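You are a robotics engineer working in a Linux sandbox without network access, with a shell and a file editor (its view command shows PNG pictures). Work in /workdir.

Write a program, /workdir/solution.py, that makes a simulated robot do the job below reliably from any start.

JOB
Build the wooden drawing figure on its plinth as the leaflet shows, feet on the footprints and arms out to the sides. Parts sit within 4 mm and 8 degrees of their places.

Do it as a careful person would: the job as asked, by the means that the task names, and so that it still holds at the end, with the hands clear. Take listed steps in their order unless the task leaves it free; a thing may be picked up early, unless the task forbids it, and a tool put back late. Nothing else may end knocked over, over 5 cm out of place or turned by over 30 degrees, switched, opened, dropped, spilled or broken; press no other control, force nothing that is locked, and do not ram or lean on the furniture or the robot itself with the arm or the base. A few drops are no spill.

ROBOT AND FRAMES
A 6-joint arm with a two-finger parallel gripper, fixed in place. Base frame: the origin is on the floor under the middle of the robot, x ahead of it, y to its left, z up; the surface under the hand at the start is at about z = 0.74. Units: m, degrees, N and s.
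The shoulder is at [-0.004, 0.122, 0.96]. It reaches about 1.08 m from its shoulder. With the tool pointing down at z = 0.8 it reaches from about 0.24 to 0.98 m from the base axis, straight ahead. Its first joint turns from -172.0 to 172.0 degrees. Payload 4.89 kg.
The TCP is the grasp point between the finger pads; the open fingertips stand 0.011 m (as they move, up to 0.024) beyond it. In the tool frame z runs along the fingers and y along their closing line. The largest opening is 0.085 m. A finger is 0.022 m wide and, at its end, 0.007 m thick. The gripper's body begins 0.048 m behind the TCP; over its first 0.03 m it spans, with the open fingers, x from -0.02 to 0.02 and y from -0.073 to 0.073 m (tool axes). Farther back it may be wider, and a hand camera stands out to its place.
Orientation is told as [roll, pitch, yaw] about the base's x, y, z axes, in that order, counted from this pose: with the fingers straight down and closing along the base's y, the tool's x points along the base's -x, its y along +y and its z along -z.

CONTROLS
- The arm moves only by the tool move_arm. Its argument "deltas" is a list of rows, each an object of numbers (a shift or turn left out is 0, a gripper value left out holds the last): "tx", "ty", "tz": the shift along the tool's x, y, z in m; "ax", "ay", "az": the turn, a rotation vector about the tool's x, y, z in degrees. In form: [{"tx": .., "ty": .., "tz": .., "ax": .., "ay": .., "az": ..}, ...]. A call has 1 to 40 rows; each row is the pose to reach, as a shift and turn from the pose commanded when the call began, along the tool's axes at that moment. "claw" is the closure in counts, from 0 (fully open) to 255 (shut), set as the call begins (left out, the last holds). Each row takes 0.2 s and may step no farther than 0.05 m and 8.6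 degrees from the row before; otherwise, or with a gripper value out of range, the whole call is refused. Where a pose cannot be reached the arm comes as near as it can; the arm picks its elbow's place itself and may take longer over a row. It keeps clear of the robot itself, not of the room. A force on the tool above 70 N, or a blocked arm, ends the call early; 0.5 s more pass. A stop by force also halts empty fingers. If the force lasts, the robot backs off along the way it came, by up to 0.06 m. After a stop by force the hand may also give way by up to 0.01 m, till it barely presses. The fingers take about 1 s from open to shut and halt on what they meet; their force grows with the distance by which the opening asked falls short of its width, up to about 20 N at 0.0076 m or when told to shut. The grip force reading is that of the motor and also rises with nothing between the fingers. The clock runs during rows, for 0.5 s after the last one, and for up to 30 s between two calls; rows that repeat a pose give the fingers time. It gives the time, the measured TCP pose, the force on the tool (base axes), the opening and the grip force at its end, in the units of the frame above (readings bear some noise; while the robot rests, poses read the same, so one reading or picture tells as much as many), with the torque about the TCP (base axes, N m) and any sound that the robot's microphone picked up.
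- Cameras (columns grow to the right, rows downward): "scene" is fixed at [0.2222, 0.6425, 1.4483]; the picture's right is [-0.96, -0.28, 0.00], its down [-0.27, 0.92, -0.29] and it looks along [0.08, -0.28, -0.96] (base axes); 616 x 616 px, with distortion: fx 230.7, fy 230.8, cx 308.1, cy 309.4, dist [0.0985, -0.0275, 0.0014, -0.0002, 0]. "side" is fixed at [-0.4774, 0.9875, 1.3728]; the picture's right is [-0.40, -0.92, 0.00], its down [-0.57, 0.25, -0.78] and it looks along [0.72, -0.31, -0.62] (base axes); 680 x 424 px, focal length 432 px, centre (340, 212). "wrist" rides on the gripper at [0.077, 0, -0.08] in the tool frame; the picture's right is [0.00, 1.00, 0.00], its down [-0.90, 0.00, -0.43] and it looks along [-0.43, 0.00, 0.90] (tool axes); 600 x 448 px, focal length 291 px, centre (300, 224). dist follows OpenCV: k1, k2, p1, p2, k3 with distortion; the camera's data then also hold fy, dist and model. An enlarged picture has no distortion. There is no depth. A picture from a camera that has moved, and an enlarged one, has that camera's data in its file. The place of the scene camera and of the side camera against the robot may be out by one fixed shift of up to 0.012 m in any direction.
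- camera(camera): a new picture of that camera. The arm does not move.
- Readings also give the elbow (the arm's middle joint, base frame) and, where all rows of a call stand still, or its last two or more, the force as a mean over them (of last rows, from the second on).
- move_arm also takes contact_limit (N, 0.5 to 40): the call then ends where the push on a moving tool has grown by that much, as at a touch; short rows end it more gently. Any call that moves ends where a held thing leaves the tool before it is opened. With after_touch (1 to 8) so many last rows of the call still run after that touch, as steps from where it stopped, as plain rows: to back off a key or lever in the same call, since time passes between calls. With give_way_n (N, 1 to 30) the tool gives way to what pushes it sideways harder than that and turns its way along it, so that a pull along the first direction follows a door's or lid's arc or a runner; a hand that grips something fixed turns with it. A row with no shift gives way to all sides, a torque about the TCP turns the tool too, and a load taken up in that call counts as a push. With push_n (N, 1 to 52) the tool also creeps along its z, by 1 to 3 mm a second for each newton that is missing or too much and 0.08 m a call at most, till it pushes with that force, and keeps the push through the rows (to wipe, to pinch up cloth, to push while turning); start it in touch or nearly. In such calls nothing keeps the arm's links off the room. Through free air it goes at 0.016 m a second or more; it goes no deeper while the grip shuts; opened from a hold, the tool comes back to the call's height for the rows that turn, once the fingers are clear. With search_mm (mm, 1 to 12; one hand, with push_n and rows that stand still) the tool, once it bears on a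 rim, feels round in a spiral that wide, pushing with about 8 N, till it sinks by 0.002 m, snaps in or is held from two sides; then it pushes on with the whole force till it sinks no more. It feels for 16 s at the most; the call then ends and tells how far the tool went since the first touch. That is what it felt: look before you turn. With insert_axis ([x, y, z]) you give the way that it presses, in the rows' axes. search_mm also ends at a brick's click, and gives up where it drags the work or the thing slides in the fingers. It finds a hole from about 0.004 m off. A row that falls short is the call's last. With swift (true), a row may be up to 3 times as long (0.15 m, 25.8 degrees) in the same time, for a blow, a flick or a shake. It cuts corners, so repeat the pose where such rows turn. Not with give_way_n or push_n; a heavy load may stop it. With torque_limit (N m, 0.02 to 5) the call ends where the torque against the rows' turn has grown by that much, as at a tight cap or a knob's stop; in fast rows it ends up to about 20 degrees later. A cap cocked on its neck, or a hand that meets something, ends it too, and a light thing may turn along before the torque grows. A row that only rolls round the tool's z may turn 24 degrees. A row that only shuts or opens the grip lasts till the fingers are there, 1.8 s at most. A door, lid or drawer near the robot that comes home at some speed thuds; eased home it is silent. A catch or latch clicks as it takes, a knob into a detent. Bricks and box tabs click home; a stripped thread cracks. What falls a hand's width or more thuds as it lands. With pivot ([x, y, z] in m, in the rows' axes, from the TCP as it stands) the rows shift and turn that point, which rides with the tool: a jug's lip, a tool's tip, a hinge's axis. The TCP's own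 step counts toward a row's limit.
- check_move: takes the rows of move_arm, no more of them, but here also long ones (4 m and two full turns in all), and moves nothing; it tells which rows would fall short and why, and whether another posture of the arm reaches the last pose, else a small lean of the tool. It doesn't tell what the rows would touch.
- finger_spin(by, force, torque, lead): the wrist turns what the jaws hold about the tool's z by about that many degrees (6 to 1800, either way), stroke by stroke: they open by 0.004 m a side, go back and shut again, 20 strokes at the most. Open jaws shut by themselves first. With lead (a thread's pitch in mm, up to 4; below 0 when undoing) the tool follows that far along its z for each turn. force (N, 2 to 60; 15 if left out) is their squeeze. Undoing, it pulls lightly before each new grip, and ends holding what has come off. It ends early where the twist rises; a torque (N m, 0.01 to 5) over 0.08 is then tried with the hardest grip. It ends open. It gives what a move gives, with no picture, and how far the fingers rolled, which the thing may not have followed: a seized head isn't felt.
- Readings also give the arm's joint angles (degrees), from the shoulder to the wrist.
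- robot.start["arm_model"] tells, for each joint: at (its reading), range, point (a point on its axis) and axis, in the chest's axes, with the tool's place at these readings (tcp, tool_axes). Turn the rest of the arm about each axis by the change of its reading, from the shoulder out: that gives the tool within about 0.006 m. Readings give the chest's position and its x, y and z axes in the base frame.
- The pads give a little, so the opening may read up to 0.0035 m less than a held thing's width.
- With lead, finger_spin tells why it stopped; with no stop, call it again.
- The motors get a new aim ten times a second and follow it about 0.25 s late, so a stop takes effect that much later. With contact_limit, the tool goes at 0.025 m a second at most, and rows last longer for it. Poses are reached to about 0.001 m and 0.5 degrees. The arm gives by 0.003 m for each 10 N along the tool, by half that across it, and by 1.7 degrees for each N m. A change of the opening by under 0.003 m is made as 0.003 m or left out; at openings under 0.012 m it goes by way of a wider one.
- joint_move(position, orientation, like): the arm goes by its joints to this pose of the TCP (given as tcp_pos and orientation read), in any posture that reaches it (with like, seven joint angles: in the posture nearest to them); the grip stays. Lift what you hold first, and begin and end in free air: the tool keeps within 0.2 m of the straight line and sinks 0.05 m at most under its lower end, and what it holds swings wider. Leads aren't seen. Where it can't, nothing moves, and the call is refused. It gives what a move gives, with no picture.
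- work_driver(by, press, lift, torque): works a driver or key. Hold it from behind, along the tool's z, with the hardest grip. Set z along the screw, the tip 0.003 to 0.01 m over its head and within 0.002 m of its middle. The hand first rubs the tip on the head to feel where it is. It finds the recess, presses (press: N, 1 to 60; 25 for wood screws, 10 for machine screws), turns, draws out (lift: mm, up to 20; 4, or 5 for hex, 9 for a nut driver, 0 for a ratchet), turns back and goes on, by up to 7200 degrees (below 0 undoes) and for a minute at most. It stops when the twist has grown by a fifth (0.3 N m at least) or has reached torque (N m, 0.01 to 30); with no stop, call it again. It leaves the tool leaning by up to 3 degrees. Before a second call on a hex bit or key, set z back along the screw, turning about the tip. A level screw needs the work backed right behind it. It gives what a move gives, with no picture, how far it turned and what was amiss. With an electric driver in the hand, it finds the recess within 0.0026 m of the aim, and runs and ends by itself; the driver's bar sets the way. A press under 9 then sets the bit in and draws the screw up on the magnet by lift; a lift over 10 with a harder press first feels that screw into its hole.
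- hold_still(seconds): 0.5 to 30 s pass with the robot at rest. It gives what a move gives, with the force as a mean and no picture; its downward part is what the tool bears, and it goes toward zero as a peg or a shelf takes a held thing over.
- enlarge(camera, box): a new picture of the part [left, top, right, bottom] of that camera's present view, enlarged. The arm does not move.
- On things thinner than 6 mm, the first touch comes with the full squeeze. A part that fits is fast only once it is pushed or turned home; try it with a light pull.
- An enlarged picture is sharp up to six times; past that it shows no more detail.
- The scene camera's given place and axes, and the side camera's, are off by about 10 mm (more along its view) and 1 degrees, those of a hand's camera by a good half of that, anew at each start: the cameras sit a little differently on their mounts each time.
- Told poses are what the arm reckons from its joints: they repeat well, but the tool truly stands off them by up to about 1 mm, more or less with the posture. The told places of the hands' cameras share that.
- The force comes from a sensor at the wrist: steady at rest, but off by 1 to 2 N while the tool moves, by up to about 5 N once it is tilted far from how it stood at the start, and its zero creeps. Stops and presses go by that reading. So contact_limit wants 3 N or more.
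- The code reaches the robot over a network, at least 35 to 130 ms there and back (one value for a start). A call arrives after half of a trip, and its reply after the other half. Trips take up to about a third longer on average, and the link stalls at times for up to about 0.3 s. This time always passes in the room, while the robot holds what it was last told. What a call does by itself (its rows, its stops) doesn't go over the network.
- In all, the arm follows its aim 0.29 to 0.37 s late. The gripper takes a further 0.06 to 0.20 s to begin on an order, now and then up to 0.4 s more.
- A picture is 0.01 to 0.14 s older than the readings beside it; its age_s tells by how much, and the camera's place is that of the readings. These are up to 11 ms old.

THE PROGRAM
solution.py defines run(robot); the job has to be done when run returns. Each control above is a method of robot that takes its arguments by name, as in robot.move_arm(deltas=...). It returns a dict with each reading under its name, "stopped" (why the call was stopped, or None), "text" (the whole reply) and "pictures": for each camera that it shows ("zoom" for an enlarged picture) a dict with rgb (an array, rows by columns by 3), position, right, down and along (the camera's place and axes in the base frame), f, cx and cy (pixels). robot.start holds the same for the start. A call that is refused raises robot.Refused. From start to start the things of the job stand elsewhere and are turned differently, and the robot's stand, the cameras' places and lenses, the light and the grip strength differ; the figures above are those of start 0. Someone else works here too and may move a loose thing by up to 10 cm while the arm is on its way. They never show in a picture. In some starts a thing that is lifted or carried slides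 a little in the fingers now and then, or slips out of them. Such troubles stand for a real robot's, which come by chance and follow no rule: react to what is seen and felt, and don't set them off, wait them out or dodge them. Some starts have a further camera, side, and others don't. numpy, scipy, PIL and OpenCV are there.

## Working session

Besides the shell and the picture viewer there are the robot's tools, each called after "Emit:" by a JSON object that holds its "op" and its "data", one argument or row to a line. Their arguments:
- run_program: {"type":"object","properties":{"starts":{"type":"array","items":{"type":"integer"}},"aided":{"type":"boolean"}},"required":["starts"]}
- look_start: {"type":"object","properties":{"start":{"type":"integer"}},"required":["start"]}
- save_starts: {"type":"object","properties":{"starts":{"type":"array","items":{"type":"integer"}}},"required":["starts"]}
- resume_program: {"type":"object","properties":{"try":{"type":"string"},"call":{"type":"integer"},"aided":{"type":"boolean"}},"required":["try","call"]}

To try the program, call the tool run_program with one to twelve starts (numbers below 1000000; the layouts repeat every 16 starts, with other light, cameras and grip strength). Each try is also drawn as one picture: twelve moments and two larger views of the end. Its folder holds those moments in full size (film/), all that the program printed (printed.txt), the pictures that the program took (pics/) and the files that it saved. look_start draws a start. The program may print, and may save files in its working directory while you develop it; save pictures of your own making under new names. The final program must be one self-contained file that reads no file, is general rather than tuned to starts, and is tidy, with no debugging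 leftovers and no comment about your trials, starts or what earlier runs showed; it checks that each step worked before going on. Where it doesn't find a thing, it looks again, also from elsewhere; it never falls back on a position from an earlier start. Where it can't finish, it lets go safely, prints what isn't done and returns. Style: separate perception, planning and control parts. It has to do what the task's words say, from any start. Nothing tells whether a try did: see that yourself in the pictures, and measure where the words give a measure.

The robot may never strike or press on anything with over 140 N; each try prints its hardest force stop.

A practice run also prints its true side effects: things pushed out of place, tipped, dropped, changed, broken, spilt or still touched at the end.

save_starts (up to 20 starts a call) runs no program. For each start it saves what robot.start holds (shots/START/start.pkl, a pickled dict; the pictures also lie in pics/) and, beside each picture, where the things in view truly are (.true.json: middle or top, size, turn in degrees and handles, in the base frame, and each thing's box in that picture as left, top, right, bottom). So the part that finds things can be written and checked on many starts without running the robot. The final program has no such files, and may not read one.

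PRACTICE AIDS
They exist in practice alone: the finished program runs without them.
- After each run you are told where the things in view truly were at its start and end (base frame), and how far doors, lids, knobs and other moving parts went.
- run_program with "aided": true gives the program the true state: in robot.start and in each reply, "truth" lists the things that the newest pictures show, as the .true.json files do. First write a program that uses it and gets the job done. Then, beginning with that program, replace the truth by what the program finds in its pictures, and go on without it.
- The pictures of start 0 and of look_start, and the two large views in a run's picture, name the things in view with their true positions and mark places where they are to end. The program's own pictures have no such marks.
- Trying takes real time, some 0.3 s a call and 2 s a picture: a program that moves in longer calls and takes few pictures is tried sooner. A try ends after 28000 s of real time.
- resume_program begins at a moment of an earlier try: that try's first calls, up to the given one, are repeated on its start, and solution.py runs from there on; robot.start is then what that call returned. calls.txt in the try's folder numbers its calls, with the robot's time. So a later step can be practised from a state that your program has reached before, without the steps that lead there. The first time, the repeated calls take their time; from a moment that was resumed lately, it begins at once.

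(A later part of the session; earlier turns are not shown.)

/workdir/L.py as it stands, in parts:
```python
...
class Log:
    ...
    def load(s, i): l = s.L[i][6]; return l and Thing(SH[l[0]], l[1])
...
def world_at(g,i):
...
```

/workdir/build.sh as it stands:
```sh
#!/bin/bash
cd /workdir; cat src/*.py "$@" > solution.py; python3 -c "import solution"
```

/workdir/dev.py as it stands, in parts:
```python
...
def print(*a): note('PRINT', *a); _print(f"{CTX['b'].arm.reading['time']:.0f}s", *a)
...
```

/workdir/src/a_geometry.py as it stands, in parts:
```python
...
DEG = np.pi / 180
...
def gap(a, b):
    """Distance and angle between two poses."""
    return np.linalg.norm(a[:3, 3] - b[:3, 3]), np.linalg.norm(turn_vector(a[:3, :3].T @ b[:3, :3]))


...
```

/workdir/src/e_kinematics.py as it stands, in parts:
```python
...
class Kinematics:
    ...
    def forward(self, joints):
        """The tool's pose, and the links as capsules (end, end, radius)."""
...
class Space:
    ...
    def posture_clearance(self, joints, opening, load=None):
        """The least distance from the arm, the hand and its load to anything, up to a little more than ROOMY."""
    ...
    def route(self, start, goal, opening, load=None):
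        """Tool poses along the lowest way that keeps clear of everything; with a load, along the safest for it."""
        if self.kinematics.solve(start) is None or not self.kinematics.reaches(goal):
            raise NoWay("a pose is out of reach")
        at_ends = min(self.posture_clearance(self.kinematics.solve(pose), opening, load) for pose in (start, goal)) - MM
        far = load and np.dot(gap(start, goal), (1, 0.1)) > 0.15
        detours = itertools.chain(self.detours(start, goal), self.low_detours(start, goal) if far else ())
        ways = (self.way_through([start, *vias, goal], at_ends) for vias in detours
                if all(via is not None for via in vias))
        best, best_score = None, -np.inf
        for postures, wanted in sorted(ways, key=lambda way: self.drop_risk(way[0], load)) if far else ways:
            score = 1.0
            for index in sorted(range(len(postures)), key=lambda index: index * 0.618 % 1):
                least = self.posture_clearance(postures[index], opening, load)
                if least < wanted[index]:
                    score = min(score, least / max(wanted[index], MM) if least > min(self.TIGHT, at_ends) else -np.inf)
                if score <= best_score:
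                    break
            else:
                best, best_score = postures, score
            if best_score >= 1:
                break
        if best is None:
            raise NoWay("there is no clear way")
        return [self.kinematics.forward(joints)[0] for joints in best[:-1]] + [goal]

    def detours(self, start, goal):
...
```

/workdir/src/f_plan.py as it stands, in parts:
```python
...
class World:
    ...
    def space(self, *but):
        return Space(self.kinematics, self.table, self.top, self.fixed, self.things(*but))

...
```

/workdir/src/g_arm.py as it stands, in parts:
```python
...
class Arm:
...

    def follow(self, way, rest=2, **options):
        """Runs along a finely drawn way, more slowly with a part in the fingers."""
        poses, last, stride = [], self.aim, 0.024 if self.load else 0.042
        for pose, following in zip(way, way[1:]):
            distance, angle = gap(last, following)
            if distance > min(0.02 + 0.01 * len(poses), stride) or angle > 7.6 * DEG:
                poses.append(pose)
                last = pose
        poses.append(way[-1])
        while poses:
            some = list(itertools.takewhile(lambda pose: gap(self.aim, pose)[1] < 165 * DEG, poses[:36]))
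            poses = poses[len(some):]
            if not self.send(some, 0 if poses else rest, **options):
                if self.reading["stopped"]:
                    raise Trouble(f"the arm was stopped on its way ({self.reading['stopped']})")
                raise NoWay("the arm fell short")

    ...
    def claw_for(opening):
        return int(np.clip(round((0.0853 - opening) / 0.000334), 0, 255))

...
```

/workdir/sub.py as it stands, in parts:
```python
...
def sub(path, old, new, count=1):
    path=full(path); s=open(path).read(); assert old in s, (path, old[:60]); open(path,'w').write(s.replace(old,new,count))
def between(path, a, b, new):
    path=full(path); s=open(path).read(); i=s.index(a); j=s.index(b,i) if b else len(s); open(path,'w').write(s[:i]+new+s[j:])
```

```bash
cd /workdir && cat src/f_plan.py; cat exp10.py; cat dev.py
```

```text
# ======================================================================================
# Planning, part 3: what is known of the table, and which move comes next
# ======================================================================================

class World:
    def __init__(self, kinematics):
        self.kinematics = kinematics
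        self.table = 0.74  # as the task tells it, until it is measured
        self.steps, self.loose, self.leaflet = leaflet_steps(), [], []
        self.fixed, self.spots = np.zeros((2, 0, 3))
        self.top = None  # the corners of the table's top, as far as it has been seen

    @property
    def plinth(self):
        return self.steps[0].thing.pose

    @property
    def figure(self):
        return [step.thing for step in self.steps if step.thing]

    @property
    def open_steps(self):
        return [step for step in self.steps if not step.thing]

    @property
    def missing(self):
        """The shapes of the parts that are still needed and whose places aren't known."""
        wanted = Counter(step.shape for step in self.open_steps) - Counter(thing.shape for thing in self.loose)
        return list(wanted.elements())

    @property
    def faults(self):
        """What is still wrong with the figure, in words."""
        return [f"{step.name} (turned)" if step.thing else step.name for step in self.steps
                if not step.thing or abs(step.yaw_error(self.plinth)) > 8 * DEG]

    def things(self, *but):
        return [thing for thing in self.figure + self.loose if thing not in but]

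    def space(self, *but):
        return Space(self.kinematics, self.table, self.top, self.fixed, self.things(*but))

    def wary_space(self, *but, turn_of=None):
        """The space with a wide berth round the figure; with turn_of, as it will be at that step."""
        earlier = self.steps[:self.steps.index(turn_of)] if turn_of else []
        figure = self.figure + [Thing(step.shape, step.drawn(self.plinth)) for step in earlier if not step.thing]
        loose = [thing for thing in self.loose if all(step.shape is not thing.shape for step in earlier)]
        skin = np.concatenate([apply(thing.pose, thing.shape.skin(8 * MM)) for thing in figure if thing not in but])
        berth = [skin[skin[:, 2] > self.table + 0.09] + 0.014 * way for way in (X, -X, Y, -Y, Z)]
        return Space(self.kinematics, self.table, self.top, np.concatenate([self.fixed, *berth]),
                     [thing for thing in figure + loose if thing not in but])

    def take_out(self, step):
        """Counts the step, and all that rests on it, as not done."""
        for other in [step, *self.borne_by(step)]:
            other.thing = None

    def borne_by(self, step):
        """The parts in place that rest on this step's part, directly or not, in the order of the leaflet."""
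        borne = []
        for other in self.steps:
            if other.thing and any(parent is step or parent in borne for parent in other.parents):
                borne.append(other)
        return borne

    def linked(self, step):
        """The parts in place that lean together with this step's part."""
        chest = next(other for other in self.steps if other.shape is CHEST)
        upper = [chest, *self.borne_by(chest)]
        return upper if step in upper else [step]


class Planner:
    def __init__(self, world):
        self.world = world
        self.within_reach = {}  # parts that the growing figure won't wall in, with the poses that this holds for
        self.failed = []  # tool poses at which a grasp went wrong
        self.daring = False  # whether grasps may do without the wide berth round the figure

    def next_move(self, step):
        """The move that does the step, or else one that prepares it, or None."""
        things = [thing for thing in self.world.loose if thing.shape is step.shape]
        plans = (self.fitting, self.staging, self.clearing, self.pushing)
        for self.daring, plan in itertools.product((False, True), plans):
            moves = [move for move in (plan(thing, step) for thing in things) if move]
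            if moves:
                return min(moves, key=lambda move: move.cost)
        return None

    def early_move(self, step):
        """A move that brings out a part before the figure walls it in, or None."""
        self.daring = False
        for thing in self.world.loose:
            if thing.shape is not step.shape and gap(self.within_reach.get(thing, np.eye(4)), thing.pose)[0] > 0.005:
                if not self.stays_in_reach(thing) and (move := self.staging(thing)):
                    return move
                self.within_reach[thing] = thing.pose
        return None

    def stays_in_reach(self, thing):
        last_turn = [step for step in self.world.steps if step.shape is thing.shape][-1]
        picks = picks_of(self.world.wary_space(thing, turn_of=last_turn), thing, thing.upright)
        return bool(picks) and picks[0][0] < (2.5 if thing.upright else 4.0)

    def again(self, move, like):
        """The move planned anew for its part's present pose, with the tool as near as may be to the given pose."""
        move = (self.fitting if move.step else self.staging)(move.thing, move.step, like)
        if move is None:
            raise Trouble("the part can't be taken as planned")
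        return move

    def space_round(self, thing, *but):
        on_figure = thing.middle[2] > self.world.table + 0.09
        return self.world.space(*but) if on_figure or self.daring else self.world.wary_space(*but)

    def failure_cost(self, tool):
        gaps = (gap(tool, other) for other in self.failed)
        return 1.5 * sum(distance < 0.015 and angle < 20 * DEG for distance, angle in gaps)

    def picks(self, thing, exact, like=None, extra=lambda grasp: 0.0):
        def bias(grasp):
            tool = thing.pose @ grasp.tool
            return extra(grasp) + self.failure_cost(tool) + (0 if like is None else gap(like, tool)[1])

        return picks_of(self.space_round(thing, thing), thing, exact, bias)

    def fitting(self, thing, step, like=None):
        """The best way to take an upright part straight to its seat, the camera on the seat's side of the figure."""
        if not thing.upright:
            return None
        plinth = self.world.plinth
        side = np.clip(apply(inverse(plinth), step.drawn(plinth)[:3, 3])[0] / 0.01, -1, 1)

        def blindness(tool):
            facing = tool[:3, 0] @ plinth[:3, 0]
            return 0.4 * (1 - (facing * side if abs(side) > 0.5 else abs(facing)))

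        move = best_move(self.world.space(thing), thing, self.picks(thing, True, like),
                         alike(thing.shape, step.seat(plinth)), blindness)
        return move and replace(move, step=step)

    def staging(self, thing, _=None, like=None, grasp=None):
        """The best way to set a part down in the open, as upright as can be, and to be taken on from there."""
        first, as_held = None, [TOOL_DOWN @ grasp.tool[:3, :3].T] if grasp else []
        for rotation in [*ways_up(thing), *as_held]:
            for move in itertools.islice(self.placings(thing, rotation, like, grasp), 8):
                first = first or move
                if self.leads_on(move):
                    return move
            if first and first.goal[2, 2] > 0.9:
                break
        return first

    def placings(self, thing, rotation, like=None, grasp=None):
        """Moves that set a part down with this rotation at various spots and yaws; with a grasp, it is held so."""
        cost = functools.partial(landing_cost, thing, rotation)
        picks = [(0.0, grasp)] if grasp else self.picks(thing, False, like, cost)
        if not picks or picks[0][0] == np.inf:
            return
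        space, spots = self.world.wary_space(thing), list(enumerate(self.open_spots(thing)))
        for some in (spots[:2], spots[2:4], spots[4:]):
            moves = []
            for (rank, spot), yaws in itertools.product(some, np.arange(0, 360, 18).reshape(4, 5) * DEG):
                goals = [stood(thing.shape, turn(Z * yaw) @ rotation, spot) for yaw in yaws]
                move = best_move(space, thing, picks, goals)
                moves += [replace(move, cost=move.cost + 0.3 * rank)] if move else []
            yield from sorted(moves, key=lambda move: move.cost)

    def leads_on(self, move):
        """Whether there is a way for a move onto the table, and a next move from there."""
        shape, grasp = move.thing.shape, move.grasp
        start, end = (shifted(pose @ grasp.tool, Z * LIFT) for pose in (move.thing.pose, move.goal))
        try:
            self.world.space(move.thing).route(start, end, grasp.width, Thing(shape, inverse(grasp.tool)))
        except NoWay:
            return False
        moved, world = settled(Thing(shape, move.goal), self.world.table), copy.copy(self.world)
        world.loose = [thing for thing in world.loose if thing is not move.thing] + [moved]
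        then, step = Planner(world), next(iter(world.open_steps), world.steps[0])
        if not moved.upright:
            return any(next(then.placings(moved, way), None) for way in ways_up(moved) if way[2, 2] > 0.9)
        return then.fitting(moved, step) is not None if step.shape is shape else then.stays_in_reach(moved)

    def clearing(self, thing, _=None):
        """A move that takes a neighbour out of the way of a part that can't be grasped."""
        near = [other for other in self.world.loose if other is not thing and gap(other.pose, thing.pose)[0] < 0.16]
        for other in sorted(near, key=lambda other: gap(other.pose, thing.pose)[0]):
            if picks_of(self.space_round(thing, thing, other), thing, False) and (move := self.staging(other)):
                return move
        return None

    def pushing(self, thing, _=None):
        """A push that brings a part that can't be grasped to a place where it can."""
        space, cleared = self.space_round(thing), self.space_round(thing, thing)
        moves = [Move(thing, grasp, goal, cost + grasp.cost + self.failure_cost(thing.pose @ grasp.tool))
                 for cost, goal in self.push_goals(thing, cleared)
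                 for grasp in pushes_of(thing, unit((goal - thing.pose)[:3, 3]), space.floor_under(thing))]
        for move in sorted(moves, key=lambda move: move.cost):
            start, end = thing.pose @ move.grasp.tool, move.goal @ move.grasp.tool
            if (working_cost(space, start, move.grasp) < np.inf and working_cost(cleared, end, move.grasp) < np.inf
                    and all(cleared.clearance(pose, 0) > move.grasp.margin for pose in np.linspace(start, end, 20))):
                return move
        return None

    def push_goals(self, thing, space):
        """Poses that a part can be pushed to in a straight line and taken from, with their costs."""
        low = cKDTree(space.points[space.points[:, 2] < space.table + 0.04, :2])
        for angle, length in itertools.product(np.arange(0, 360, 20) * DEG, (0.06, 0.1)):
            moved = Thing(thing.shape, shifted(thing.pose, heading(angle) * length))
            track = low.query(np.linspace(thing.middle, moved.middle, 12)[:, :2])[0]
            if track.min() > min(track[0], 0.02) - 2 * MM and low.query(moved.points[:, :2])[0].min() > 0.008:
                astray = np.linalg.norm((self.world.spots - moved.middle)[:, :2], axis=1).min()
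                for cost, _ in picks_of(space, settled(moved, space.table), False)[:1]:
                    yield 0.3 * cost + astray / 0.05, moved.pose

    def open_spots(self, thing):
        """A few places with room round them, far from the table's edge and within easy reach, the best first."""
        world = self.world
        taken = np.concatenate([world.fixed, *(other.points for other in world.things(thing))])
        room = cKDTree(taken[:, :2]).query(world.spots[:, :2])[0]
        radius, from_figure, way = (np.linalg.norm(world.spots[:, :2] - point[:2], axis=1)
                                    for point in (world.kinematics.base, world.plinth[:3, 3], thing.middle))
        merit = (np.minimum(room, 0.1) + 0.5 * np.minimum(inset(world.spots[:, :2], world.top), 0.25)
                 - 0.1 * from_figure - 0.05 * way - 0.5 * np.maximum(np.abs(radius - 0.65) - 0.15, 0))
        merit[(room < 0.055) | (from_figure < 0.17) | (way < 0.04)] = -np.inf
        chosen = []
        for index in np.argsort(-merit)[:np.isfinite(merit).sum()]:
            if len(chosen) < 7 and all(np.linalg.norm(world.spots[index] - spot) > 0.07 for spot in chosen):
                chosen.append(world.spots[index])
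        return chosen


def ways_up(thing):
    """The rotations to set a part down in, the most wanted first. A squat part rights itself from a lean."""
    down = -thing.pose[2, :3]
    if thing.shape.squat and not thing.upright:
        yield turn(unit(np.cross(down, -Z)) * 20 * DEG)
    yield np.eye(3)
    if down[2] > 0.5:
        yield from (rest[:3, :3] for rest in thing.shape.rests if abs(rest[2, 2]) < 0.3)
    if not thing.upright:
        yield thing.pose[:3, :3]



import pickle
def run(robot):
    way = pickle.load(open('/workdir/way.pkl', 'rb'))
    s = dict(robot.hold_still(seconds=.5)); s['pictures'] = robot.camera(camera='wrist')['pictures']
    robot.start = s
    arm = Arm(robot); last = None
    for k, p in list(enumerate(way))[1::3]:
        arm.slide(p, stride=0.005)
        r = robot.camera(camera='side')
        t = {x['name'] if 'name' in x else str(x)[:30]: x for x in r['truth']} if isinstance(r['truth'], list) else r['truth']
        h = [str(v.get('middle')) for n, v in t.items() if 'head' in n or 'chest' in n]
        if h != last: print(k, (arm.pose[:3, 3] * 1000).round(), h, arm.force)
        last = h


# ---------------- development hooks (not part of the final program) ----------------
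import pickle, time as _time
np.set_printoptions(precision=2, suppress=True, linewidth=200)
LOG, NOTES, CTX = [], [], {}
def note(*a):
    NOTES.append(f"[{CTX['b'].arm.reading['time']:.0f}|{len(LOG)}] " + ' '.join(str(x) for x in a))
def ps(P): return f'{P[:3,3]*1000} rv {turn_vector(P[:3,:3])/DEG}'
def _wrap(owner, name, after=None, before=None):
    old = owner[name] if isinstance(owner, dict) else getattr(owner, name)
    def new(*a, **k):
        if before: before(*a, **k)
        r = old(*a, **k)
        if after: after(r, *a, **k)
        return r
    if isinstance(owner, dict): owner[name] = new
    else: setattr(owner, name, new)
G = globals()
def _look(v, arm, *a, **k):
    import sys
    f = sys._getframe(2); names = []
    while f and len(names) < 3:
        if not f.f_code.co_name.startswith('<') and f.f_code.co_name != 'new': names.append(f.f_code.co_name)
        f = f.f_back
    v.index = len(LOG); w = CTX['b'].world
    LOG.append(('/'.join(names), dict(jpg=cv2.imencode('.jpg', v.rgb, [1, 97, cv2.IMWRITE_JPEG_SAMPLING_FACTOR, cv2.IMWRITE_JPEG_SAMPLING_FACTOR_444])[1], f=v.focal, cx=v.centre[0]+.5, cy=v.centre[1]+.5), v.tool, v.mount, v.white, arm.opening,
                arm.load and (arm.load.shape.name, arm.load.pose), [(t.shape.name, t.pose) for t in w.things()]))
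_wrap(Arm, 'look', _look)
idx = lambda views: [v.index for v in views]
_wrap(G, 'calibrate', lambda r, *a: note('calib', ps(r[0]), 'plinth', ps(r[1].pose), round(r[1].support, 2)))
_wrap(G, 'identify', lambda r, v, g, o, t: isinstance(g, list) and len(g) > 1 and note('ident', idx(v), g[0].middle[:2], ' '.join(f'{s.name}{"" if t.upright else "~"}:{m:.2f}' for s, (m, t) in sorted(r.items(), key=lambda x: -x[1][0])[:3])))
_wrap(G, 'share_out', lambda r, *a: note('found', [t.shape.name + ('' if t.upright else '~') for t in r]))
_wrap(G, 'still_there', lambda r, v, t, o: r or note('gone', t.shape.name, t.middle))
_wrap(G, 'stray_wood', lambda r, v, *a: r and note('stray', v.index))
def _held(r, view, load):
    pads = pose_of(Z*.015)
    note('  held' if r[1] else '  SLID', view.index, ps(inverse(pads) @ r[0].pose @ inverse(load.pose) @ pads), round(r[0].support, 2), round(r[0].length*1000))
_wrap(G, 'fit_held', _held)
def _fig(r, views, steps, others):
    P = CTX['b'].world.plinth
    for st, b in r.items():
        note('  fig', idx(views), st.name, 'state', b.state[:3]*1000, 'off', ps(inverse(st.drawn(P)) @ st.thing.pose), round(b.support, 2), round(b.length*1000))
_wrap(G, 'fit_figure', _fig)
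def _loc(self, views, thing, doubt=1.):
    b = fit_loose(views, thing, self.world.things(thing), doubt); n = fit_loose(views[-1:], Thing(thing.shape, b.pose), self.world.things(thing), .1)
    note('  locate', idx(views), thing.shape.name, b.state[:3]*1000, b.state[3:]/DEG, round(b.support, 2), round(n.support, 2))
_wrap(Scout, 'locate', before=_loc)
_wrap(Builder, 'carry_out', before=lambda s, m: note('=====', m.step.name if m.step else 'stage ' + m.thing.shape.name, m.thing.middle, 'cost %.2f' % m.cost, 'lean %d -> %d' % tuple(angle_between((p @ m.grasp.tool)[:3, 2], -Z)/DEG for p in (m.thing.pose, m.goal)), 'w', m.grasp.width, 'to', m.goal[:3, 3]))
_wrap(Arm, 'grip', lambda r, a, t, g: note('  grip', r, a.opening, round(g.width, 4), 'F', a.force))
_wrap(Arm, 'release', before=lambda a, g: note('  release F', a.force))
_old_send = Arm.send
def _send(a, *x, **k):
    f0 = a.force
    try:
        r = _old_send(a, *x, **k)
        if k.get('contact_limit') == 9: note('  INSERT err', (a.pose - x[0][-1])[:3, 3]*1000, 'dF tool', a.pose[:3, :3].T @ (a.force - f0))
        if not r and not a.reading['stopped']: note('  SHORT', ps(x[0][-1]), ps(a.pose), a.reading['text'][:300])
        return r
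    finally:
        heard = [l for l in a.reading['text'].split('\n') if 'heard' in l]
        if a.reading['stopped'] or heard: note('  STOP', str(a.reading['stopped'])[:60], heard, round(a.opening, 4), a.pose[:3, 3]*1000, a.force)
Arm.send = _send
_wrap(Scout, 'review', before=lambda s, p: note('REVIEW', p))
_wrap(Scout, 'search', before=lambda s, p: note('search', p))
_print = print
def print(*a): note('PRINT', *a); _print(f"{CTX['b'].arm.reading['time']:.0f}s", *a)
_wrap(Builder, '__init__', lambda r, b, robot: CTX.update(b=b))
_run = run
def run(robot):
    try: _run(robot)
    finally:
        import resource; note('RSS', resource.getrusage(0).ru_maxrss // 1024, 'cpu', round(_time.process_time()))
        open('notes.txt', 'w').write('\n'.join(NOTES)); w = CTX['b'].world
        pickle.dump((LOG, {k: v for k, v in robot.start.items() if k in ('arm_model', 'chest position', 'chest axes')}, dict(fixed=w.fixed, spots=w.spots, top=w.top, table=w.table)), open('log.pkl', 'wb'))
_wrap(Scout, 'rests_otherwise', lambda r, s, v, t: r and note('OTHERWISE', idx(v), t.shape.name, t.pose[2, :3]))
```

```bash
cd /workdir && cat src/a_geometry.py; cat src/b_shapes.py
```

```text
"""Builds the wooden drawing figure on its plinth, in the order of the leaflet."""
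import copy
import functools
import itertools
from collections import Counter
from dataclasses import dataclass, field, replace

import cv2
import numpy as np
from scipy import ndimage
from scipy.optimize import linear_sum_assignment
from scipy.spatial import ConvexHull, cKDTree
from scipy.spatial.transform import Rotation

# ======================================================================================
# Geometry. Lengths are metres, poses are 4 x 4 matrices.
# ======================================================================================

MM = 0.001
DEG = np.pi / 180
X, Y, Z = np.eye(3)
TOOL_DOWN = np.diag([-1.0, 1.0, -1.0])


def unit(v):
    return np.asarray(v, float) / (np.linalg.norm(v) + 1e-12)


def turn(rotvec):
    return cv2.Rodrigues(np.asarray(rotvec, float))[0]


def turn_vector(rotation):
    return Rotation.from_matrix(rotation).as_rotvec()


def pose_of(position=(0, 0, 0), rotation=np.eye(3)):
    pose = np.eye(4)
    pose[:3, :3], pose[:3, 3] = rotation, position
    return pose


def inverse(pose):
    return pose_of(-pose[:3, :3].T @ pose[:3, 3], pose[:3, :3].T)


def apply(pose, points):
    return np.asarray(points) @ pose[:3, :3].T + pose[:3, 3]


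def shifted(pose, offset):
    return pose_of(pose[:3, 3] + offset, pose[:3, :3])


def yaw_of(pose):
    return np.arctan2(pose[1, 0], pose[0, 0])


def wrap(angle):
    return (angle + np.pi) % (2 * np.pi) - np.pi


def heading(angle):
    return np.array([np.cos(angle), np.sin(angle), 0.0])


def angle_between(a, b):
    return np.arccos(np.clip(unit(a) @ unit(b), -1, 1))


def swing(a, b):
    """The smallest rotation that takes direction a to direction b."""
    axis = np.cross(a, b)
    if np.linalg.norm(axis) < 1e-9:
        axis = np.cross(a, X if abs(a[0]) < 0.9 else Y)
    return turn(unit(axis) * angle_between(a, b))


def gap(a, b):
    """Distance and angle between two poses."""
    return np.linalg.norm(a[:3, 3] - b[:3, 3]), np.linalg.norm(turn_vector(a[:3, :3].T @ b[:3, :3]))


def inset(points, area):
    """How far level points lie inside the convex hull of the area's points."""
    walls = ConvexHull(area).equations
    return -np.max(points @ walls[:, :2].T + walls[:, 2], -1)


class Trouble(Exception):
    """A step that did not work."""


class NoWay(Trouble):
    """A move that could not be made, with nothing touched."""


# ======================================================================================
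# The kit. Each shape is a union of convex pieces, given in mm. Its origin is the middle
# of its underside at the socket, z is up, and +y points to the figure's back.
# ======================================================================================

def loft(sections, x=0.0, y=0.0, sides=40):
    """Points of stacked ellipses (z, half width[, half depth])."""
    a = np.arange(sides) * 2 * np.pi / sides
    return np.concatenate([np.c_[x + s[1] * np.cos(a), y + s[-1] * np.sin(a), np.full(sides, s[0])]
                           for s in sections])


def ball(centre, radius, bottom, top, x=0.0):
    a = np.linspace(*np.arcsin(np.clip((np.array([bottom, top]) - centre) / radius, -1, 1)), 8)
    return loft(list(zip(centre + radius * np.sin(a), radius * np.cos(a))), x)


def peg(z, x=0.0, y=0.0):
    return loft([(z, 2.95), (z + 8.9, 2.95), (z + 10.1, 1.8)], x, y, 20)


def slab(width, length, corner, heights, x=0.0, y=0.0):
    a = np.linspace(0, np.pi / 2, 6)
    return np.array([(x + sx * (width / 2 - corner + corner * np.cos(t)),
                      y + sy * (length / 2 - corner + corner * np.sin(t)), z)
                     for sx in (-1, 1) for sy in (-1, 1) for t in a for z in heights])


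class Piece:
    """A convex solid, with the look that it has against its surroundings."""

    def __init__(self, points, look="wood"):
        hull = ConvexHull(np.asarray(points, float) * MM)
        self.points = hull.points[hull.vertices]
        self.faces = hull.points[hull.simplices]
        self.planes = np.unique(hull.equations.round(5), axis=0)
        self.look = look

    def depth(self, points):
        """How far points lie inside; negative outside."""
        return -(points @ self.planes[:, :3].T + self.planes[:, 3]).max(1)

    def hides(self, eye, points, margin):
        """Whether the piece, grown by the margin, stands between the eye and each point."""
        near = self.planes[:, :3] @ eye + self.planes[:, 3] - margin
        far = points @ self.planes[:, :3].T + self.planes[:, 3] - margin
        share = near / (near - far + 1e-12)
        enter = np.where(near > 0, np.where(far < 0, share, 2.0), 0.0).max(1)
        leave = np.where((near <= 0) & (far > 0), share, 1.0).min(1)
        return enter < leave


class Shape:
    def __init__(self, name, pieces, symmetry=1, pegs=()):
        self.name = name
        self.pieces = [piece if isinstance(piece, Piece) else Piece(piece) for piece in pieces]
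        self.points = np.concatenate([piece.points for piece in self.pieces])
        self.symmetry = symmetry  # equal looks per turn about z; 0 for a round part
        self.pegs = np.array(pegs, float).reshape(-1, 3) * MM

    @functools.lru_cache(maxsize=None)
    def skin(self, spacing):
        """Points all over the surface."""
        faces = np.concatenate([piece.faces for piece in self.pieces])
        count = int(np.linalg.norm(faces - np.roll(faces, 1, 1), axis=2).max() / spacing) + 2
        shares = np.array([(i, j, count - i - j) for i in range(count + 1) for j in range(count + 1 - i)]) / count
        points = (shares @ faces).reshape(-1, 3)
        cells = np.round(points / spacing).astype(np.int64) @ (1, 1 << 12, 1 << 24)
        return points[np.unique(cells, return_index=True)[1]]

    def middle(self):
        """The centre of mass."""
        samples = np.random.default_rng(0).uniform(self.points.min(0), self.points.max(0), (20000, 3))
        inside = samples[np.any([piece.depth(samples) > 0 for piece in self.pieces], 0)]
        return inside.mean(0) * ((1, 1, 1) if self.symmetry == 1 else Z)

    @property
    def squat(self):
        return self.middle[2] < 20 * MM

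    def rests(self):
        """The poses in which the shape can rest on a level floor at the origin, the upright one first."""
        faces = ConvexHull(self.points).equations
        downs, heights = faces[:, :3], -faces[:, 3] - faces[:, :3] @ self.middle
        chosen = [-Z]
        for index in np.argsort(heights):
            down = downs[index]
            lowest = heights[index] <= np.max((self.points - self.middle) @ down_cone(down, 14 * DEG).T, 0).min() + 2e-5
            known = any(angle_between(pose[:3, :3] @ down, other) < 25 * DEG
                        for pose in alike(self, np.eye(4)) for other in chosen)
            if lowest and not known:
                chosen.append(down)
        return [stood(self, swing(down, -Z), (0, 0, 0)) for down in chosen]


def down_cone(down, angle):
    return np.array([swing(Z, down) @ unit(Z + angle * heading(k * 45 * DEG)) for k in range(8)])


def stood(shape, rotation, spot):
    """The pose with this rotation that has the shape's middle over the spot and its lowest point level with it."""
    return pose_of(spot - np.r_[rotation[:2] @ shape.middle, np.min(shape.points @ rotation[2])], rotation)


def alike(shape, pose):
    """The poses in which a shape looks the same."""
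    count = shape.symmetry or 24
    return [pose @ pose_of(rotation=turn(Z * 2 * np.pi * k / count)) for k in range(count)]


FOOT = Shape("foot", [
    [(side * (w - bevel), y + end * bevel, z)
     for w, y, end in ((6.3, 11.0, -1), (8.5, 5.5, 0), (10.45, -20.3, 0), (6.5, -31.1, 1))
     for side in (-1, 1) for z, bevel in ((0, 0.35), (0.35, 0), (13.25, 0), (13.6, 0.35))],
    ball(18.0, 7.45, 13.4, 23.2), peg(23.2)], pegs=[(0, 0, 23.2)])
SHIN = Shape("shin", [
    loft([(0, 6.55), (36.1, 9.15), (50.1, 7.85)]), ball(54.3, 8.4, 50, 60.2), peg(60.2)],
    symmetry=0, pegs=[(0, 0, 60.0)])
THIGH = Shape("thigh", [
    loft([(0, 8.15), (20.7, 10.35), (42.2, 12.0), (56.0, 10.15)]), ball(60.6, 10.4, 55.9, 68.0), peg(68.0)],
    symmetry=0, pegs=[(0, 0, 67.9)])
PELVIS = Shape("pelvis", [
    loft([(0, 26.15, 15.6), (12.5, 27.0, 16.3), (23.5, 24.1, 14.55), (30.9, 16.95, 10.15)]),
    ball(35.7, 11.4, 30.8, 43.8), peg(43.8)], symmetry=2, pegs=[(0, 0, 43.2)])
CHEST = Shape("chest", [
    loft([(0, 14.9, 10.1), (13.6, 18.55, 12.75), (31.0, 23.5, 16.0), (46.4, 24.45, 16.6), (55.9, 19.9, 13.4)]),
    ball(62.5, 7.35, 55.8, 67.6), peg(67.6), slab(87.4, 15.7, 4.8, (30.8, 37.3)), peg(37.3, -36), peg(37.3, 36)],
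    symmetry=2, pegs=[(0, 0, 66.7), (-36, 0, 37.2), (36, 0, 37.2)])
HEAD = Shape("head", [
    loft([(0, 5.6), (4.2, 9.3), (12, 12.65), (21.8, 14.65), (31.6, 13.3), (38.8, 9.0), (40, 3.0)])], symmetry=0)
UPPER_ARM = Shape("upper arm", [
    loft([(0, 6.6), (2, 8.2), (4.5, 9.2), (7.5, 9.88), (10, 9.8), (12.5, 9.2), (15, 7.65), (17, 5.15), (18.35, 1.4)]),
    loft([(6, 5.9), (18.6, 8.15), (32.6, 7.85), (45, 6.3)])[:, ::-1] + (0, 0, 8.85),
    loft([(0, 5.8), (2, 6.95), (4.8, 8.05), (7.8, 8.48), (10.8, 8.1), (13.6, 7.0), (15.55, 5.9)], 51), peg(15.6, 51)],
    pegs=[(51, 0, 15.6)])
FOREARM = Shape("forearm", [
    loft([(0, 6.75), (13.1, 7.9), (46.2, 5.3)]),
    loft([(46.1, 4.7, 2.5), (52.7, 7.75, 4.4), (60.5, 7.95, 4.45), (68.5, 5.05, 2.8), (70.3, 2.1, 1.3)])], symmetry=2)
PLINTH = Shape("plinth", [
    Piece(loft([(0, 60.0), (0.5, 61.3), (1.8, 61.8), (17.5, 61.8), (19.3, 61.1), (20, 59.3)], sides=72), "dark"),
    Piece(slab(22.2, 47.3, 7.3, (20.5, 20.7), -15, -3.4), "light"),
    Piece(slab(22.2, 47.3, 7.3, (20.5, 20.7), 15, -3.4), "light"),
    peg(20.7, -15, 8.15), peg(20.7, 15, 8.15)], pegs=[(-15, 8.15, 20), (15, 8.15, 20)])


@dataclass(eq=False)
class Thing:
    shape: Shape
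    pose: np.ndarray

    @property
    def points(self):
        return apply(self.pose, self.shape.points)

    @property
    def middle(self):
        return apply(self.pose, self.shape.middle)

    @property
    def upright(self):
        return self.pose[2, 2] > np.cos(12 * DEG)

    def turn_from(self, pose):
        """The angle by which the thing is turned from a pose, not counting turns that leave it looking the same."""
        if not self.shape.symmetry:
            return angle_between(self.pose[:3, 2], pose[:3, 2])
        return min(gap(self.pose, other)[1] for other in alike(self.shape, pose))


@dataclass(eq=False)
class Step:
    """A place in the figure: a part that goes down onto pegs (step, number of its peg)."""
    name: str
    shape: Shape
    pegs: list = field(default_factory=list)
    yaw: float = 0.0
    thing: Thing = None

    @property
    def parents(self):
        return [parent for parent, _ in self.pegs]

    def drawn(self, plinth):
        """The part's pose as the leaflet draws it."""
        if not self.pegs:
            return plinth
        seats = [apply(parent.drawn(plinth), parent.shape.pegs[number]) for parent, number in self.pegs]
        return pose_of(np.mean(seats, 0), turn(Z * (yaw_of(plinth) + self.yaw)))

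    @property
    def socket(self):
        """Where the part's origin belongs, on the pegs as they stand now."""
        return np.mean([apply(parent.thing.pose, parent.shape.pegs[number]) for parent, number in self.pegs], 0)

    @property
    def play(self):
        """About how far the part may lean on its peg (radians): the arms' weight tips the parts from the chest up."""
        return {PLINTH: 0.001, FOOT: 0.003, SHIN: 0.008, THIGH: 0.01, PELVIS: 0.01, HEAD: 0.02}.get(self.shape, 0.07)

    def yaw_error(self, plinth):
        count = self.shape.symmetry
        return count and wrap((yaw_of(self.thing.pose) - yaw_of(plinth) - self.yaw) * count) / count

    def straight(self, plinth):
        """Whether the part points the right way, the more exactly the farther out it carries others."""
        return abs(self.yaw_error(plinth)) < {UPPER_ARM: 2.5, CHEST: 4}.get(self.shape, 6.5) * DEG

    def seat(self, plinth):
        """The part's pose on the pegs as they stand now."""
        up = np.mean([parent.thing.pose[:3, 2] for parent in self.parents], 0)
        yaw = yaw_of(plinth) + self.yaw
        if len(self.pegs) == 2:
            first, second = (apply(parent.thing.pose, parent.shape.pegs[number]) for parent, number in self.pegs)
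            yaw = np.arctan2(*(second - first)[1::-1])
        return pose_of(self.socket, swing(Z, up) @ turn(Z * yaw))


def leaflet_steps():
    sides = ("right", "left")
    plinth = Step("plinth", PLINTH)
    feet = [Step(f"{side} foot", FOOT, [(plinth, k)]) for k, side in enumerate(sides)]
    shins = [Step(f"{side} shin", SHIN, [(foot, 0)]) for foot, side in zip(feet, sides)]
    thighs = [Step(f"{side} thigh", THIGH, [(shin, 0)]) for shin, side in zip(shins, sides)]
    pelvis = Step("pelvis", PELVIS, [(thigh, 0) for thigh in thighs])
    chest = Step("chest", CHEST, [(pelvis, 0)])
    head = Step("head", HEAD, [(chest, 0)])
    arms = [Step(f"{side} upper arm", UPPER_ARM, [(chest, k + 1)], np.pi * (1 - k)) for k, side in enumerate(sides)]
    forearms = [Step(f"{side} forearm", FOREARM, [(arm, 0)]) for arm, side in zip(arms, sides)]
    return [plinth, *feet, *shins, *thighs, pelvis, chest, head, *arms, *forearms]


# The hand, as boxes in the tool frame: (half width, inner y, outer y, back z, front z), mirrored in y.

CAMERA_ON_TOOL = pose_of((0.077, 0, -0.08), Rotation.from_matrix(
    np.array([[0, 1, 0], [-0.9033, 0, -0.429], [-0.429, 0, 0.9033]]).T).as_matrix())
WIDEST = 0.085


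def fingertips(opening):
    """How far the fingertips stand beyond the TCP."""
    return 0.023 - 0.012 * (max(opening - 0.015, 0) / 0.07) ** 2


def finger_boxes(opening):
    side, tip = opening / 2, fingertips(opening)
    return np.array([(0.011, side, side + 0.007, tip - 0.038, tip),
                     (0.0135, side + 0.005, side + 0.014, tip - 0.045, tip - 0.014),
                     (0.016, side + 0.003, side + 0.024, -0.048, tip - 0.034),
                     (0.02, side + 0.003, min(side + 0.045, 0.068), -0.048, tip - 0.048),
                     (0.02, -0.001, min(side + 0.055, 0.073), -0.08, -0.048)])


@functools.lru_cache(maxsize=None)
def hand_shape(opening):
    return Shape("hand", [[(x, side * y, z) for x in (-half, half) for y in (inner, outer) for z in (back, front)]
                          for half, inner, outer, back, front in finger_boxes(opening) / MM for side in (-1, 1)])


def hand_bottom(tool, opening):
    return np.min(hand_shape(round(opening, 3)).points @ tool[2, :3]) + tool[2, 3]
```

```bash
cd /workdir && cp -r src old/v27 && cat sub.py && python3 - <<'E'
import glob,re
for f in sorted(glob.glob('runs/0*/notes.txt'))[-34:]:
    run=0;best=0;n=0
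    for l in open(f):
        if '=====' in l: run+=1;n+=1;best=max(best,run)
        if 'INSERT' in l: run=0
    print(f.split('/')[1],n,best,end=' | ')
E
```

```text
import os
def full(p): return p if os.path.exists(p) else f'/workdir/src/{p}.py'
def sub(path, old, new, count=1):
    path=full(path); s=open(path).read(); assert old in s, (path, old[:60]); open(path,'w').write(s.replace(old,new,count))
def between(path, a, b, new):
    path=full(path); s=open(path).read(); i=s.index(a); j=s.index(b,i) if b else len(s); open(path,'w').write(s[:i]+new+s[j:])
017_start103 22 4 | 017_start97 11 3 | 018_start97 5 5 | 018_start98 4 4 | 019_start100 23 4 | 019_start96 13 6 | 019_start97 14 4 | 019_start99 4 3 | 020_start96 8 2 | 021_start112 17 3 | 021_start118 27 5 | 021_start122 17 4 | 021_start124 22 7 | 022_start113 17 5 | 022_start115 12 3 | 022_start116 14 2 | 022_start140 18 3 | 023_start114 18 5 | 023_start117 14 2 | 023_start119 14 2 | 023_start120 13 1 | 023_start121 15 3 | 024_start120 37 16 | 025_start120 4 1 | 026_start123 14 2 | 026_start125 21 3 | 026_start126 14 2 | 026_start127 17 2 | 026_start134 19 3 | 027_start128 13 1 | 027_start129 15 3 | 027_start130 19 3 | 027_start131 13 1 | 027_start138 50 37 | 
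```

```bash
cd /workdir && grep -n "route(\|\.follow(" src/*.py *.py | grep -v solution.py; cat res.py; sed -n 448,460p runs/027_start138/calls.txt | cut -c1-220
```

```text
src/e_kinematics.py:142:    def route(self, start, goal, opening, load=None):
src/f_plan.py:174:            self.world.space(move.thing).route(start, end, grasp.width, Thing(shape, inverse(grasp.tool)))
src/h_scout.py:14:        way = self.world.space().route(arm.aim, goal, max(opening or 0, arm.opening), arm.load)
src/h_scout.py:15:        arm.follow(way, **({} if opening is None else {"claw": arm.claw_for(opening)}))
e2.py:43:                try: w.space().route(here,p,m.grasp.opening); here=p; ok+=1
e2.py:47:            w.space().route(here,backed_off(tool),m.grasp.opening)
e2.py:49:            if m.grasp.width: w.space(m.thing).route(shifted(tool,Z*LIFT),end,m.grasp.width,Thing(m.thing.shape,inverse(m.grasp.tool)))
e5.py:18:            try: way=w.space().route(start,v.tool,g.L[i][5],load)
exp4.py:21:        a.follow(s.space().route(a.aim,goal,max(opening or 0,a.opening),a.load),**kw)
exp7.py:8:    def go(goal): a.follow(Space(kin,table,np.zeros((0,3)),[]).route(a.aim,goal,.085))
q.py:17:way=w.space().route(g.L[207][2],g.L[208][2],.029)
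q2.py:3:way=w.space().route(g.L[206][2],g.L[207][2],.029)


# ---------------- resume harness (not part of the final program) ----------------
RUN, IDX = '023_start120', 148
SH = {s.name: s for s in (FOOT, SHIN, THIGH, PELVIS, CHEST, HEAD, UPPER_ARM, FOREARM, PLINTH)}
def _restore(r, b, robot):
    w = b.world; m = _misc; e = _L[IDX]
    w.table, w.fixed, w.spots, w.top = m['table'], m['fixed'], m['spots'], m['top']
    T = [Thing(SH[n], p) for n, p in e[7]]; P = T[0].pose
    for st in w.steps:
        for t in T:
            if t.shape is st.shape and np.linalg.norm(t.pose[:3, 3] - st.drawn(P)[:3, 3]) < .012 and not st.thing: st.thing = t; T.remove(t); break
    w.loose = T; b.arm.mount, b.arm.white = e[3], tuple(e[4])
    w.leaflet = [l for l in [find_leaflet(w.fixed[w.fixed[:, 2] > w.table + .03][::5], w.table)] if l]
_wrap(Builder, '__init__', _restore)
_run3 = run
def run(robot):
    global _L, _misc
    _L, start, _misc = pickle.load(open(f'/workdir/runs/{RUN}/log.pkl', 'rb'))
    _print(list(robot.start))
    s = dict(robot.hold_still(seconds=.5)); s.update(start); s['pictures'] = robot.camera(camera='wrist')['pictures']
    robot.start = s
    _run3(robot)
448 791.2 s move_arm
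449 792.9 s move_arm
450 793.0 s enlarge
451 794.8 s move_arm
452 794.9 s enlarge
453 805.5 s move_arm
454 805.6 s enlarge
455 810.4 s move_arm
456 810.5 s enlarge
457 815.3 s move_arm
458 815.3 s enlarge
459 815.4 s enlarge
460 818.7 s move_arm
```

```bash
cd /workdir && python3 - <<'E'
from sub import *
sub('b_shapes','# ======================================================================================\n\ndef loft','# ======================================================================================\n\ndef loft')
sub('h_scout','''        way = self.world.space().route(arm.aim, goal, max(opening or 0, arm.opening), arm.load)
        arm.follow(way, **({} if opening is None else {"claw": arm.claw_for(opening)}))
''','''        way, rooms = self.world.space().route(arm.aim, goal, max(opening or 0, arm.opening), arm.load)
        arm.follow(way, rooms, **({} if opening is None else {"claw": arm.claw_for(opening)}))
''')
sub('e_kinematics','''        """Tool poses along the lowest way that keeps clear of everything; with a load, along the safest for it."""
''','''        """Tool poses and their clearances along the lowest clear way; with a load, along the safest for it."""
''')
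sub('e_kinematics','''            score = 1.0
            for index in sorted(range(len(postures)), key=lambda index: index * 0.618 % 1):
                least = self.posture_clearance(postures[index], opening, load)
''','''            score, rooms = 1.0, np.zeros(len(postures))
            for index in sorted(range(len(postures)), key=lambda index: index * 0.618 % 1):
                least = rooms[index] = self.posture_clearance(postures[index], opening, load)
''')
sub('e_kinematics','''                best, best_score = postures, score
''','''                best, best_rooms, best_score = postures, rooms, score
''')
sub('e_kinematics','''        return [self.kinematics.forward(joints)[0] for joints in best[:-1]] + [goal]
''','''        return [self.kinematics.forward(joints)[0] for joints in best[:-1]] + [goal], best_rooms
''')
between('g_arm','    def follow(','        poses.append(way[-1])','''    def follow(self, way, rooms, rest=2, **options):
        """Runs along a finely drawn way, more slowly with a part in the fingers and where there is little room."""
        poses, last, stride = [], self.aim, 0.024 if self.load else 0.042
        paces = np.clip(ndimage.minimum_filter1d(rooms, 13) / 0.035, 0.25, 1)  # the arm lags, and so cuts corners
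        for pose, following, pace in zip(way, way[1:], paces):
            distance, angle = gap(last, following)
            if distance > min(0.02 + 0.01 * len(poses), stride, 0.042 * pace) or angle > 7.6 * DEG * pace:
                poses.append(pose)
                last = pose
''')
E
cat > exp11.py <<'E'


import pickle
MODE = 'new'
def run(robot):
    way, rooms = pickle.load(open('/workdir/way2.pkl', 'rb'))
    s = dict(robot.hold_still(seconds=.5)); s['pictures'] = robot.camera(camera='wrist')['pictures']
    robot.start = s
    arm = Arm(robot)
    def tell():
        r = robot.camera(camera='side')
        t = {x['name'] if 'name' in x else str(x)[:30]: x for x in r['truth']} if isinstance(r['truth'], list) else r['truth']
        print(arm.reading['time'], (arm.pose[:3, 3] * 1000).round(), [str(v.get('middle')) for n, v in t.items() if 'head' in n or 'chest' in n], arm.force)
    tell()
    arm.follow(way, rooms if MODE == 'new' else rooms * 0 + 1)
    tell()
E
cat q2.py; head -30 L.py
```

```text
from L import *
g=Log('027_start138'); w=world_at(g,206)
way=w.space().route(g.L[206][2],g.L[207][2],.029)
pickle.dump(way,open('way.pkl','wb'))
import sys, types, pickle, time, glob
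src = ''.join(open(f).read() for f in sorted(glob.glob('/workdir/src/*.py')))
exec(compile(src, 'sol', 'exec'), globals())
np.set_printoptions(precision=2, suppress=True, linewidth=170)
SH = {s.name: s for s in (FOOT, SHIN, THIGH, PELVIS, CHEST, HEAD, UPPER_ARM, FOREARM, PLINTH)}
class Log:
    def __init__(s, r):
        s.L, s.start, s.misc = pickle.load(open(glob.glob(f'/workdir/runs/{r}/log.pkl')[0], 'rb'))
        s.kin = Kinematics(s.start)
    def view(s, i, mount=None):
        tag, pic, tool, m, white, opening, load, things = s.L[i]
        pic = dict(pic, rgb=cv2.imdecode(pic['jpg'], 1))
        sc = [Thing(hand_shape(round(opening, 3)), tool)] + ([Thing(SH[load[0]], tool @ load[1])] if load else [])
        v = View(pic, tool, m if mount is None else mount, sc); v.white = tuple(white); v.index = i
        return v
    def load(s, i): l = s.L[i][6]; return l and Thing(SH[l[0]], l[1])
    def things(s, i): return [Thing(SH[n], p) for n, p in s.L[i][7]]
    def tags(s): return [(i, l[0]) for i, l in enumerate(s.L)]
def overlay(v,things,others=(),gamma=1,label=''):
    im=(255*(v.rgb[:,:,::-1]/255.)**gamma).astype(np.uint8).copy()
    for t in things:
        sc=v.pixel_size(t.pose[:3,3])
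        pts,nr,lk=outline(v,t,list(things)+list(others),max(4,.0007/sc))
        if not len(pts): continue
        off,w=find_edges(v,v.project(pts),nr,lk,max(3,.0008/sc))
        met=np.max(w*(np.abs(off)*sc<max(.0003,sc)),1)
        for u,m in zip(v.project(pts),met):
            cv2.circle(im,tuple(np.round(u).astype(int).tolist()),1,(0,255,0) if m>.2 else (0,200,255) if m>.08 else (0,0,255),-1)
    if label: cv2.putText(im,str(label),(5,25),0,.7,(255,0,255),2)
    return im
```

```bash
cd /workdir && cat > q2.py <<'E'
from L import *
g=Log('027_start138'); w=world_at(g,206)
way,rooms=w.space().route(g.L[206][2],g.L[207][2],.029)
pickle.dump((way,rooms),open('way2.pkl','wb'))
print(len(way),(rooms*1000).round())
E
python3 q2.py; sed -i "s/^MODE = .*/MODE = 'old'/" exp11.py; ./build.sh exp11.py
```

```text
137 [16. 16. 16. 16. 17. 16. 15. 15. 16. 16. 15. 15. 15. 14. 13. 13. 13. 15. 15. 15. 14. 17. 17. 19. 18. 17. 18. 19. 20. 21. 20. 19. 19. 19. 18. 19. 19. 21. 24. 26. 28. 31.
 33. 36. 38. 38. 38. 38. 38. 38. 38. 38. 38. 38. 38. 38. 38. 38. 38. 38. 38. 38. 38. 38. 38. 38. 38. 38. 38. 38. 38. 38. 38. 38. 38. 38. 38. 38. 38. 38. 38. 38. 38. 38.
 38. 38. 38. 38. 38. 38. 38. 38. 38. 38. 38. 38. 38. 38. 38. 38. 38. 38. 38. 38. 38. 38. 38. 38. 35. 33. 31. 29. 27. 24. 23. 21. 18. 15. 12. 11.  9.  8.  8.  8.  8.  9.
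  7.  6.  5.  5.  6.  7.  8.  9. 10. 12. 13.]
```

Emit:
{"op": "resume_program", "data": {
  "try": "027_start138",
  "call": 454,
  "aided": true
}}

```text
start 138: the program ran to its end; ended at 811 s after 5 calls; force stops 0; side effects: none; picture: runs/029_start138/film.png
truly, at the start (base frame, m): wooden foot middle [0.28, 0.806, 0.757], turned -57.0 degrees; wooden foot middle [0.014, 0.888, 0.757], turned 4.0 degrees; wooden shin middle [0.424, 0.64, 0.775], turned -95.0 degrees; wooden shin middle [0.356, 0.472, 0.775], turned 21.0 degrees; wooden thigh middle [0.084, 0.809, 0.779], turned 137.0 degrees; wooden thigh middle [0.424, 0.455, 0.779], turned 40.0 degrees; wooden pelvis middle [0.14, 0.972, 0.767], turned 88.0 degrees; wooden chest middle [0.215, 0.875, 0.779], turned 58.0 degrees; wooden head middle [0.357, 0.723, 0.76], turned -56.0 degrees; wooden upper arm middle [0.131, 0.553, 0.753], turned -145.0 degrees; wooden upper arm middle [0.1, 0.476, 0.753], turned -39.0 degrees; wooden forearm middle [0.356, 0.55, 0.787], turned -45.0 degrees; wooden forearm middle [0.435, 0.555, 0.787], turned -45.0 degrees; peg board middle [0.358, 0.589, 0.751], turned -45.0 degrees
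truly, at the end (base frame, m): wooden foot middle [0.191, 0.722, 0.781], turned -47.0 degrees; wooden foot middle [0.213, 0.7, 0.781], turned -44.0 degrees; wooden shin middle [0.209, 0.738, 0.819], turned -80.0 degrees; wooden shin middle [0.23, 0.717, 0.818], turned -148.0 degrees; wooden thigh middle [0.23, 0.759, 0.876], turned -134.0 degrees; wooden thigh middle [0.25, 0.737, 0.877], turned 30.0 degrees; wooden pelvis middle [0.264, 0.771, 0.923], turned -47.0 degrees; wooden chest middle [0.292, 0.801, 0.961], turned -47.0 degrees; wooden head middle [0.318, 0.83, 0.991], turned 17.0 degrees; wooden upper arm middle [0.146, 0.659, 0.758], turned -95.0 degrees; wooden upper arm middle [0.289, 0.84, 0.944], turned 21.0 degrees; wooden forearm middle [0.356, 0.55, 0.787], turned -45.0 degrees; wooden forearm middle [0.435, 0.555, 0.787], turned -45.0 degrees; figure plinth middle [0.201, 0.71, 0.755], turned -45.0 degrees; peg board middle [0.358, 0.589, 0.751], turned -45.0 degrees; leaflet middle [0.423, 0.917, 0.873], turned -45.0 degrees
806.7 [105. 706. 820.] ['None', 'None'] [0.49 0.61 0.98]
811.1 [196. 641. 842.] ['None', 'None'] [0.69 1.01 1.11]
```

```bash
cd /workdir && sed -i "s/^MODE = .*/MODE = 'new'/" exp11.py; ./build.sh exp11.py
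```

```text
(no output)
```

Emit:
{"op": "resume_program", "data": {
  "try": "027_start138",
  "call": 454,
  "aided": true
}}

```text
start 138: the program ran to its end; ended at 818 s after 6 calls; force stops 0; side effects: none; picture: runs/030_start138/film.png
truly, at the start (base frame, m): wooden foot middle [0.28, 0.806, 0.757], turned -57.0 degrees; wooden foot middle [0.014, 0.888, 0.757], turned 4.0 degrees; wooden shin middle [0.424, 0.64, 0.775], turned -95.0 degrees; wooden shin middle [0.356, 0.472, 0.775], turned 21.0 degrees; wooden thigh middle [0.084, 0.809, 0.779], turned 137.0 degrees; wooden thigh middle [0.424, 0.455, 0.779], turned 40.0 degrees; wooden pelvis middle [0.14, 0.972, 0.767], turned 88.0 degrees; wooden chest middle [0.215, 0.875, 0.779], turned 58.0 degrees; wooden head middle [0.357, 0.723, 0.76], turned -56.0 degrees; wooden upper arm middle [0.131, 0.553, 0.753], turned -145.0 degrees; wooden upper arm middle [0.1, 0.476, 0.753], turned -39.0 degrees; wooden forearm middle [0.356, 0.55, 0.787], turned -45.0 degrees; wooden forearm middle [0.435, 0.555, 0.787], turned -45.0 degrees; peg board middle [0.358, 0.589, 0.751], turned -45.0 degrees
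truly, at the end (base frame, m): wooden foot middle [0.19, 0.719, 0.777], turned -46.0 degrees; wooden foot middle [0.21, 0.699, 0.777], turned -45.0 degrees; wooden shin middle [0.197, 0.727, 0.818], turned -80.0 degrees; wooden shin middle [0.218, 0.706, 0.818], turned -147.0 degrees; wooden thigh middle [0.197, 0.727, 0.882], turned -133.0 degrees; wooden thigh middle [0.218, 0.706, 0.882], turned 32.0 degrees; wooden pelvis middle [0.208, 0.716, 0.938], turned -46.0 degrees; wooden chest middle [0.206, 0.719, 0.994], turned -46.0 degrees; wooden head middle [0.202, 0.723, 1.042], turned 33.0 degrees; wooden upper arm middle [0.146, 0.659, 0.758], turned -95.0 degrees; wooden upper arm middle [0.162, 0.763, 0.997], turned 135.0 degrees; wooden forearm middle [0.356, 0.55, 0.787], turned -45.0 degrees; wooden forearm middle [0.435, 0.555, 0.787], turned -45.0 degrees; figure plinth middle [0.201, 0.71, 0.755], turned -45.0 degrees; peg board middle [0.358, 0.589, 0.751], turned -45.0 degrees; leaflet middle [0.423, 0.917, 0.873], turned -45.0 degrees
806.7 [105. 706. 820.] ['None', 'None'] [0.49 0.61 0.98]
817.7 [197. 642. 842.] ['None', 'None'] [0.86 0.87 1.06]
```

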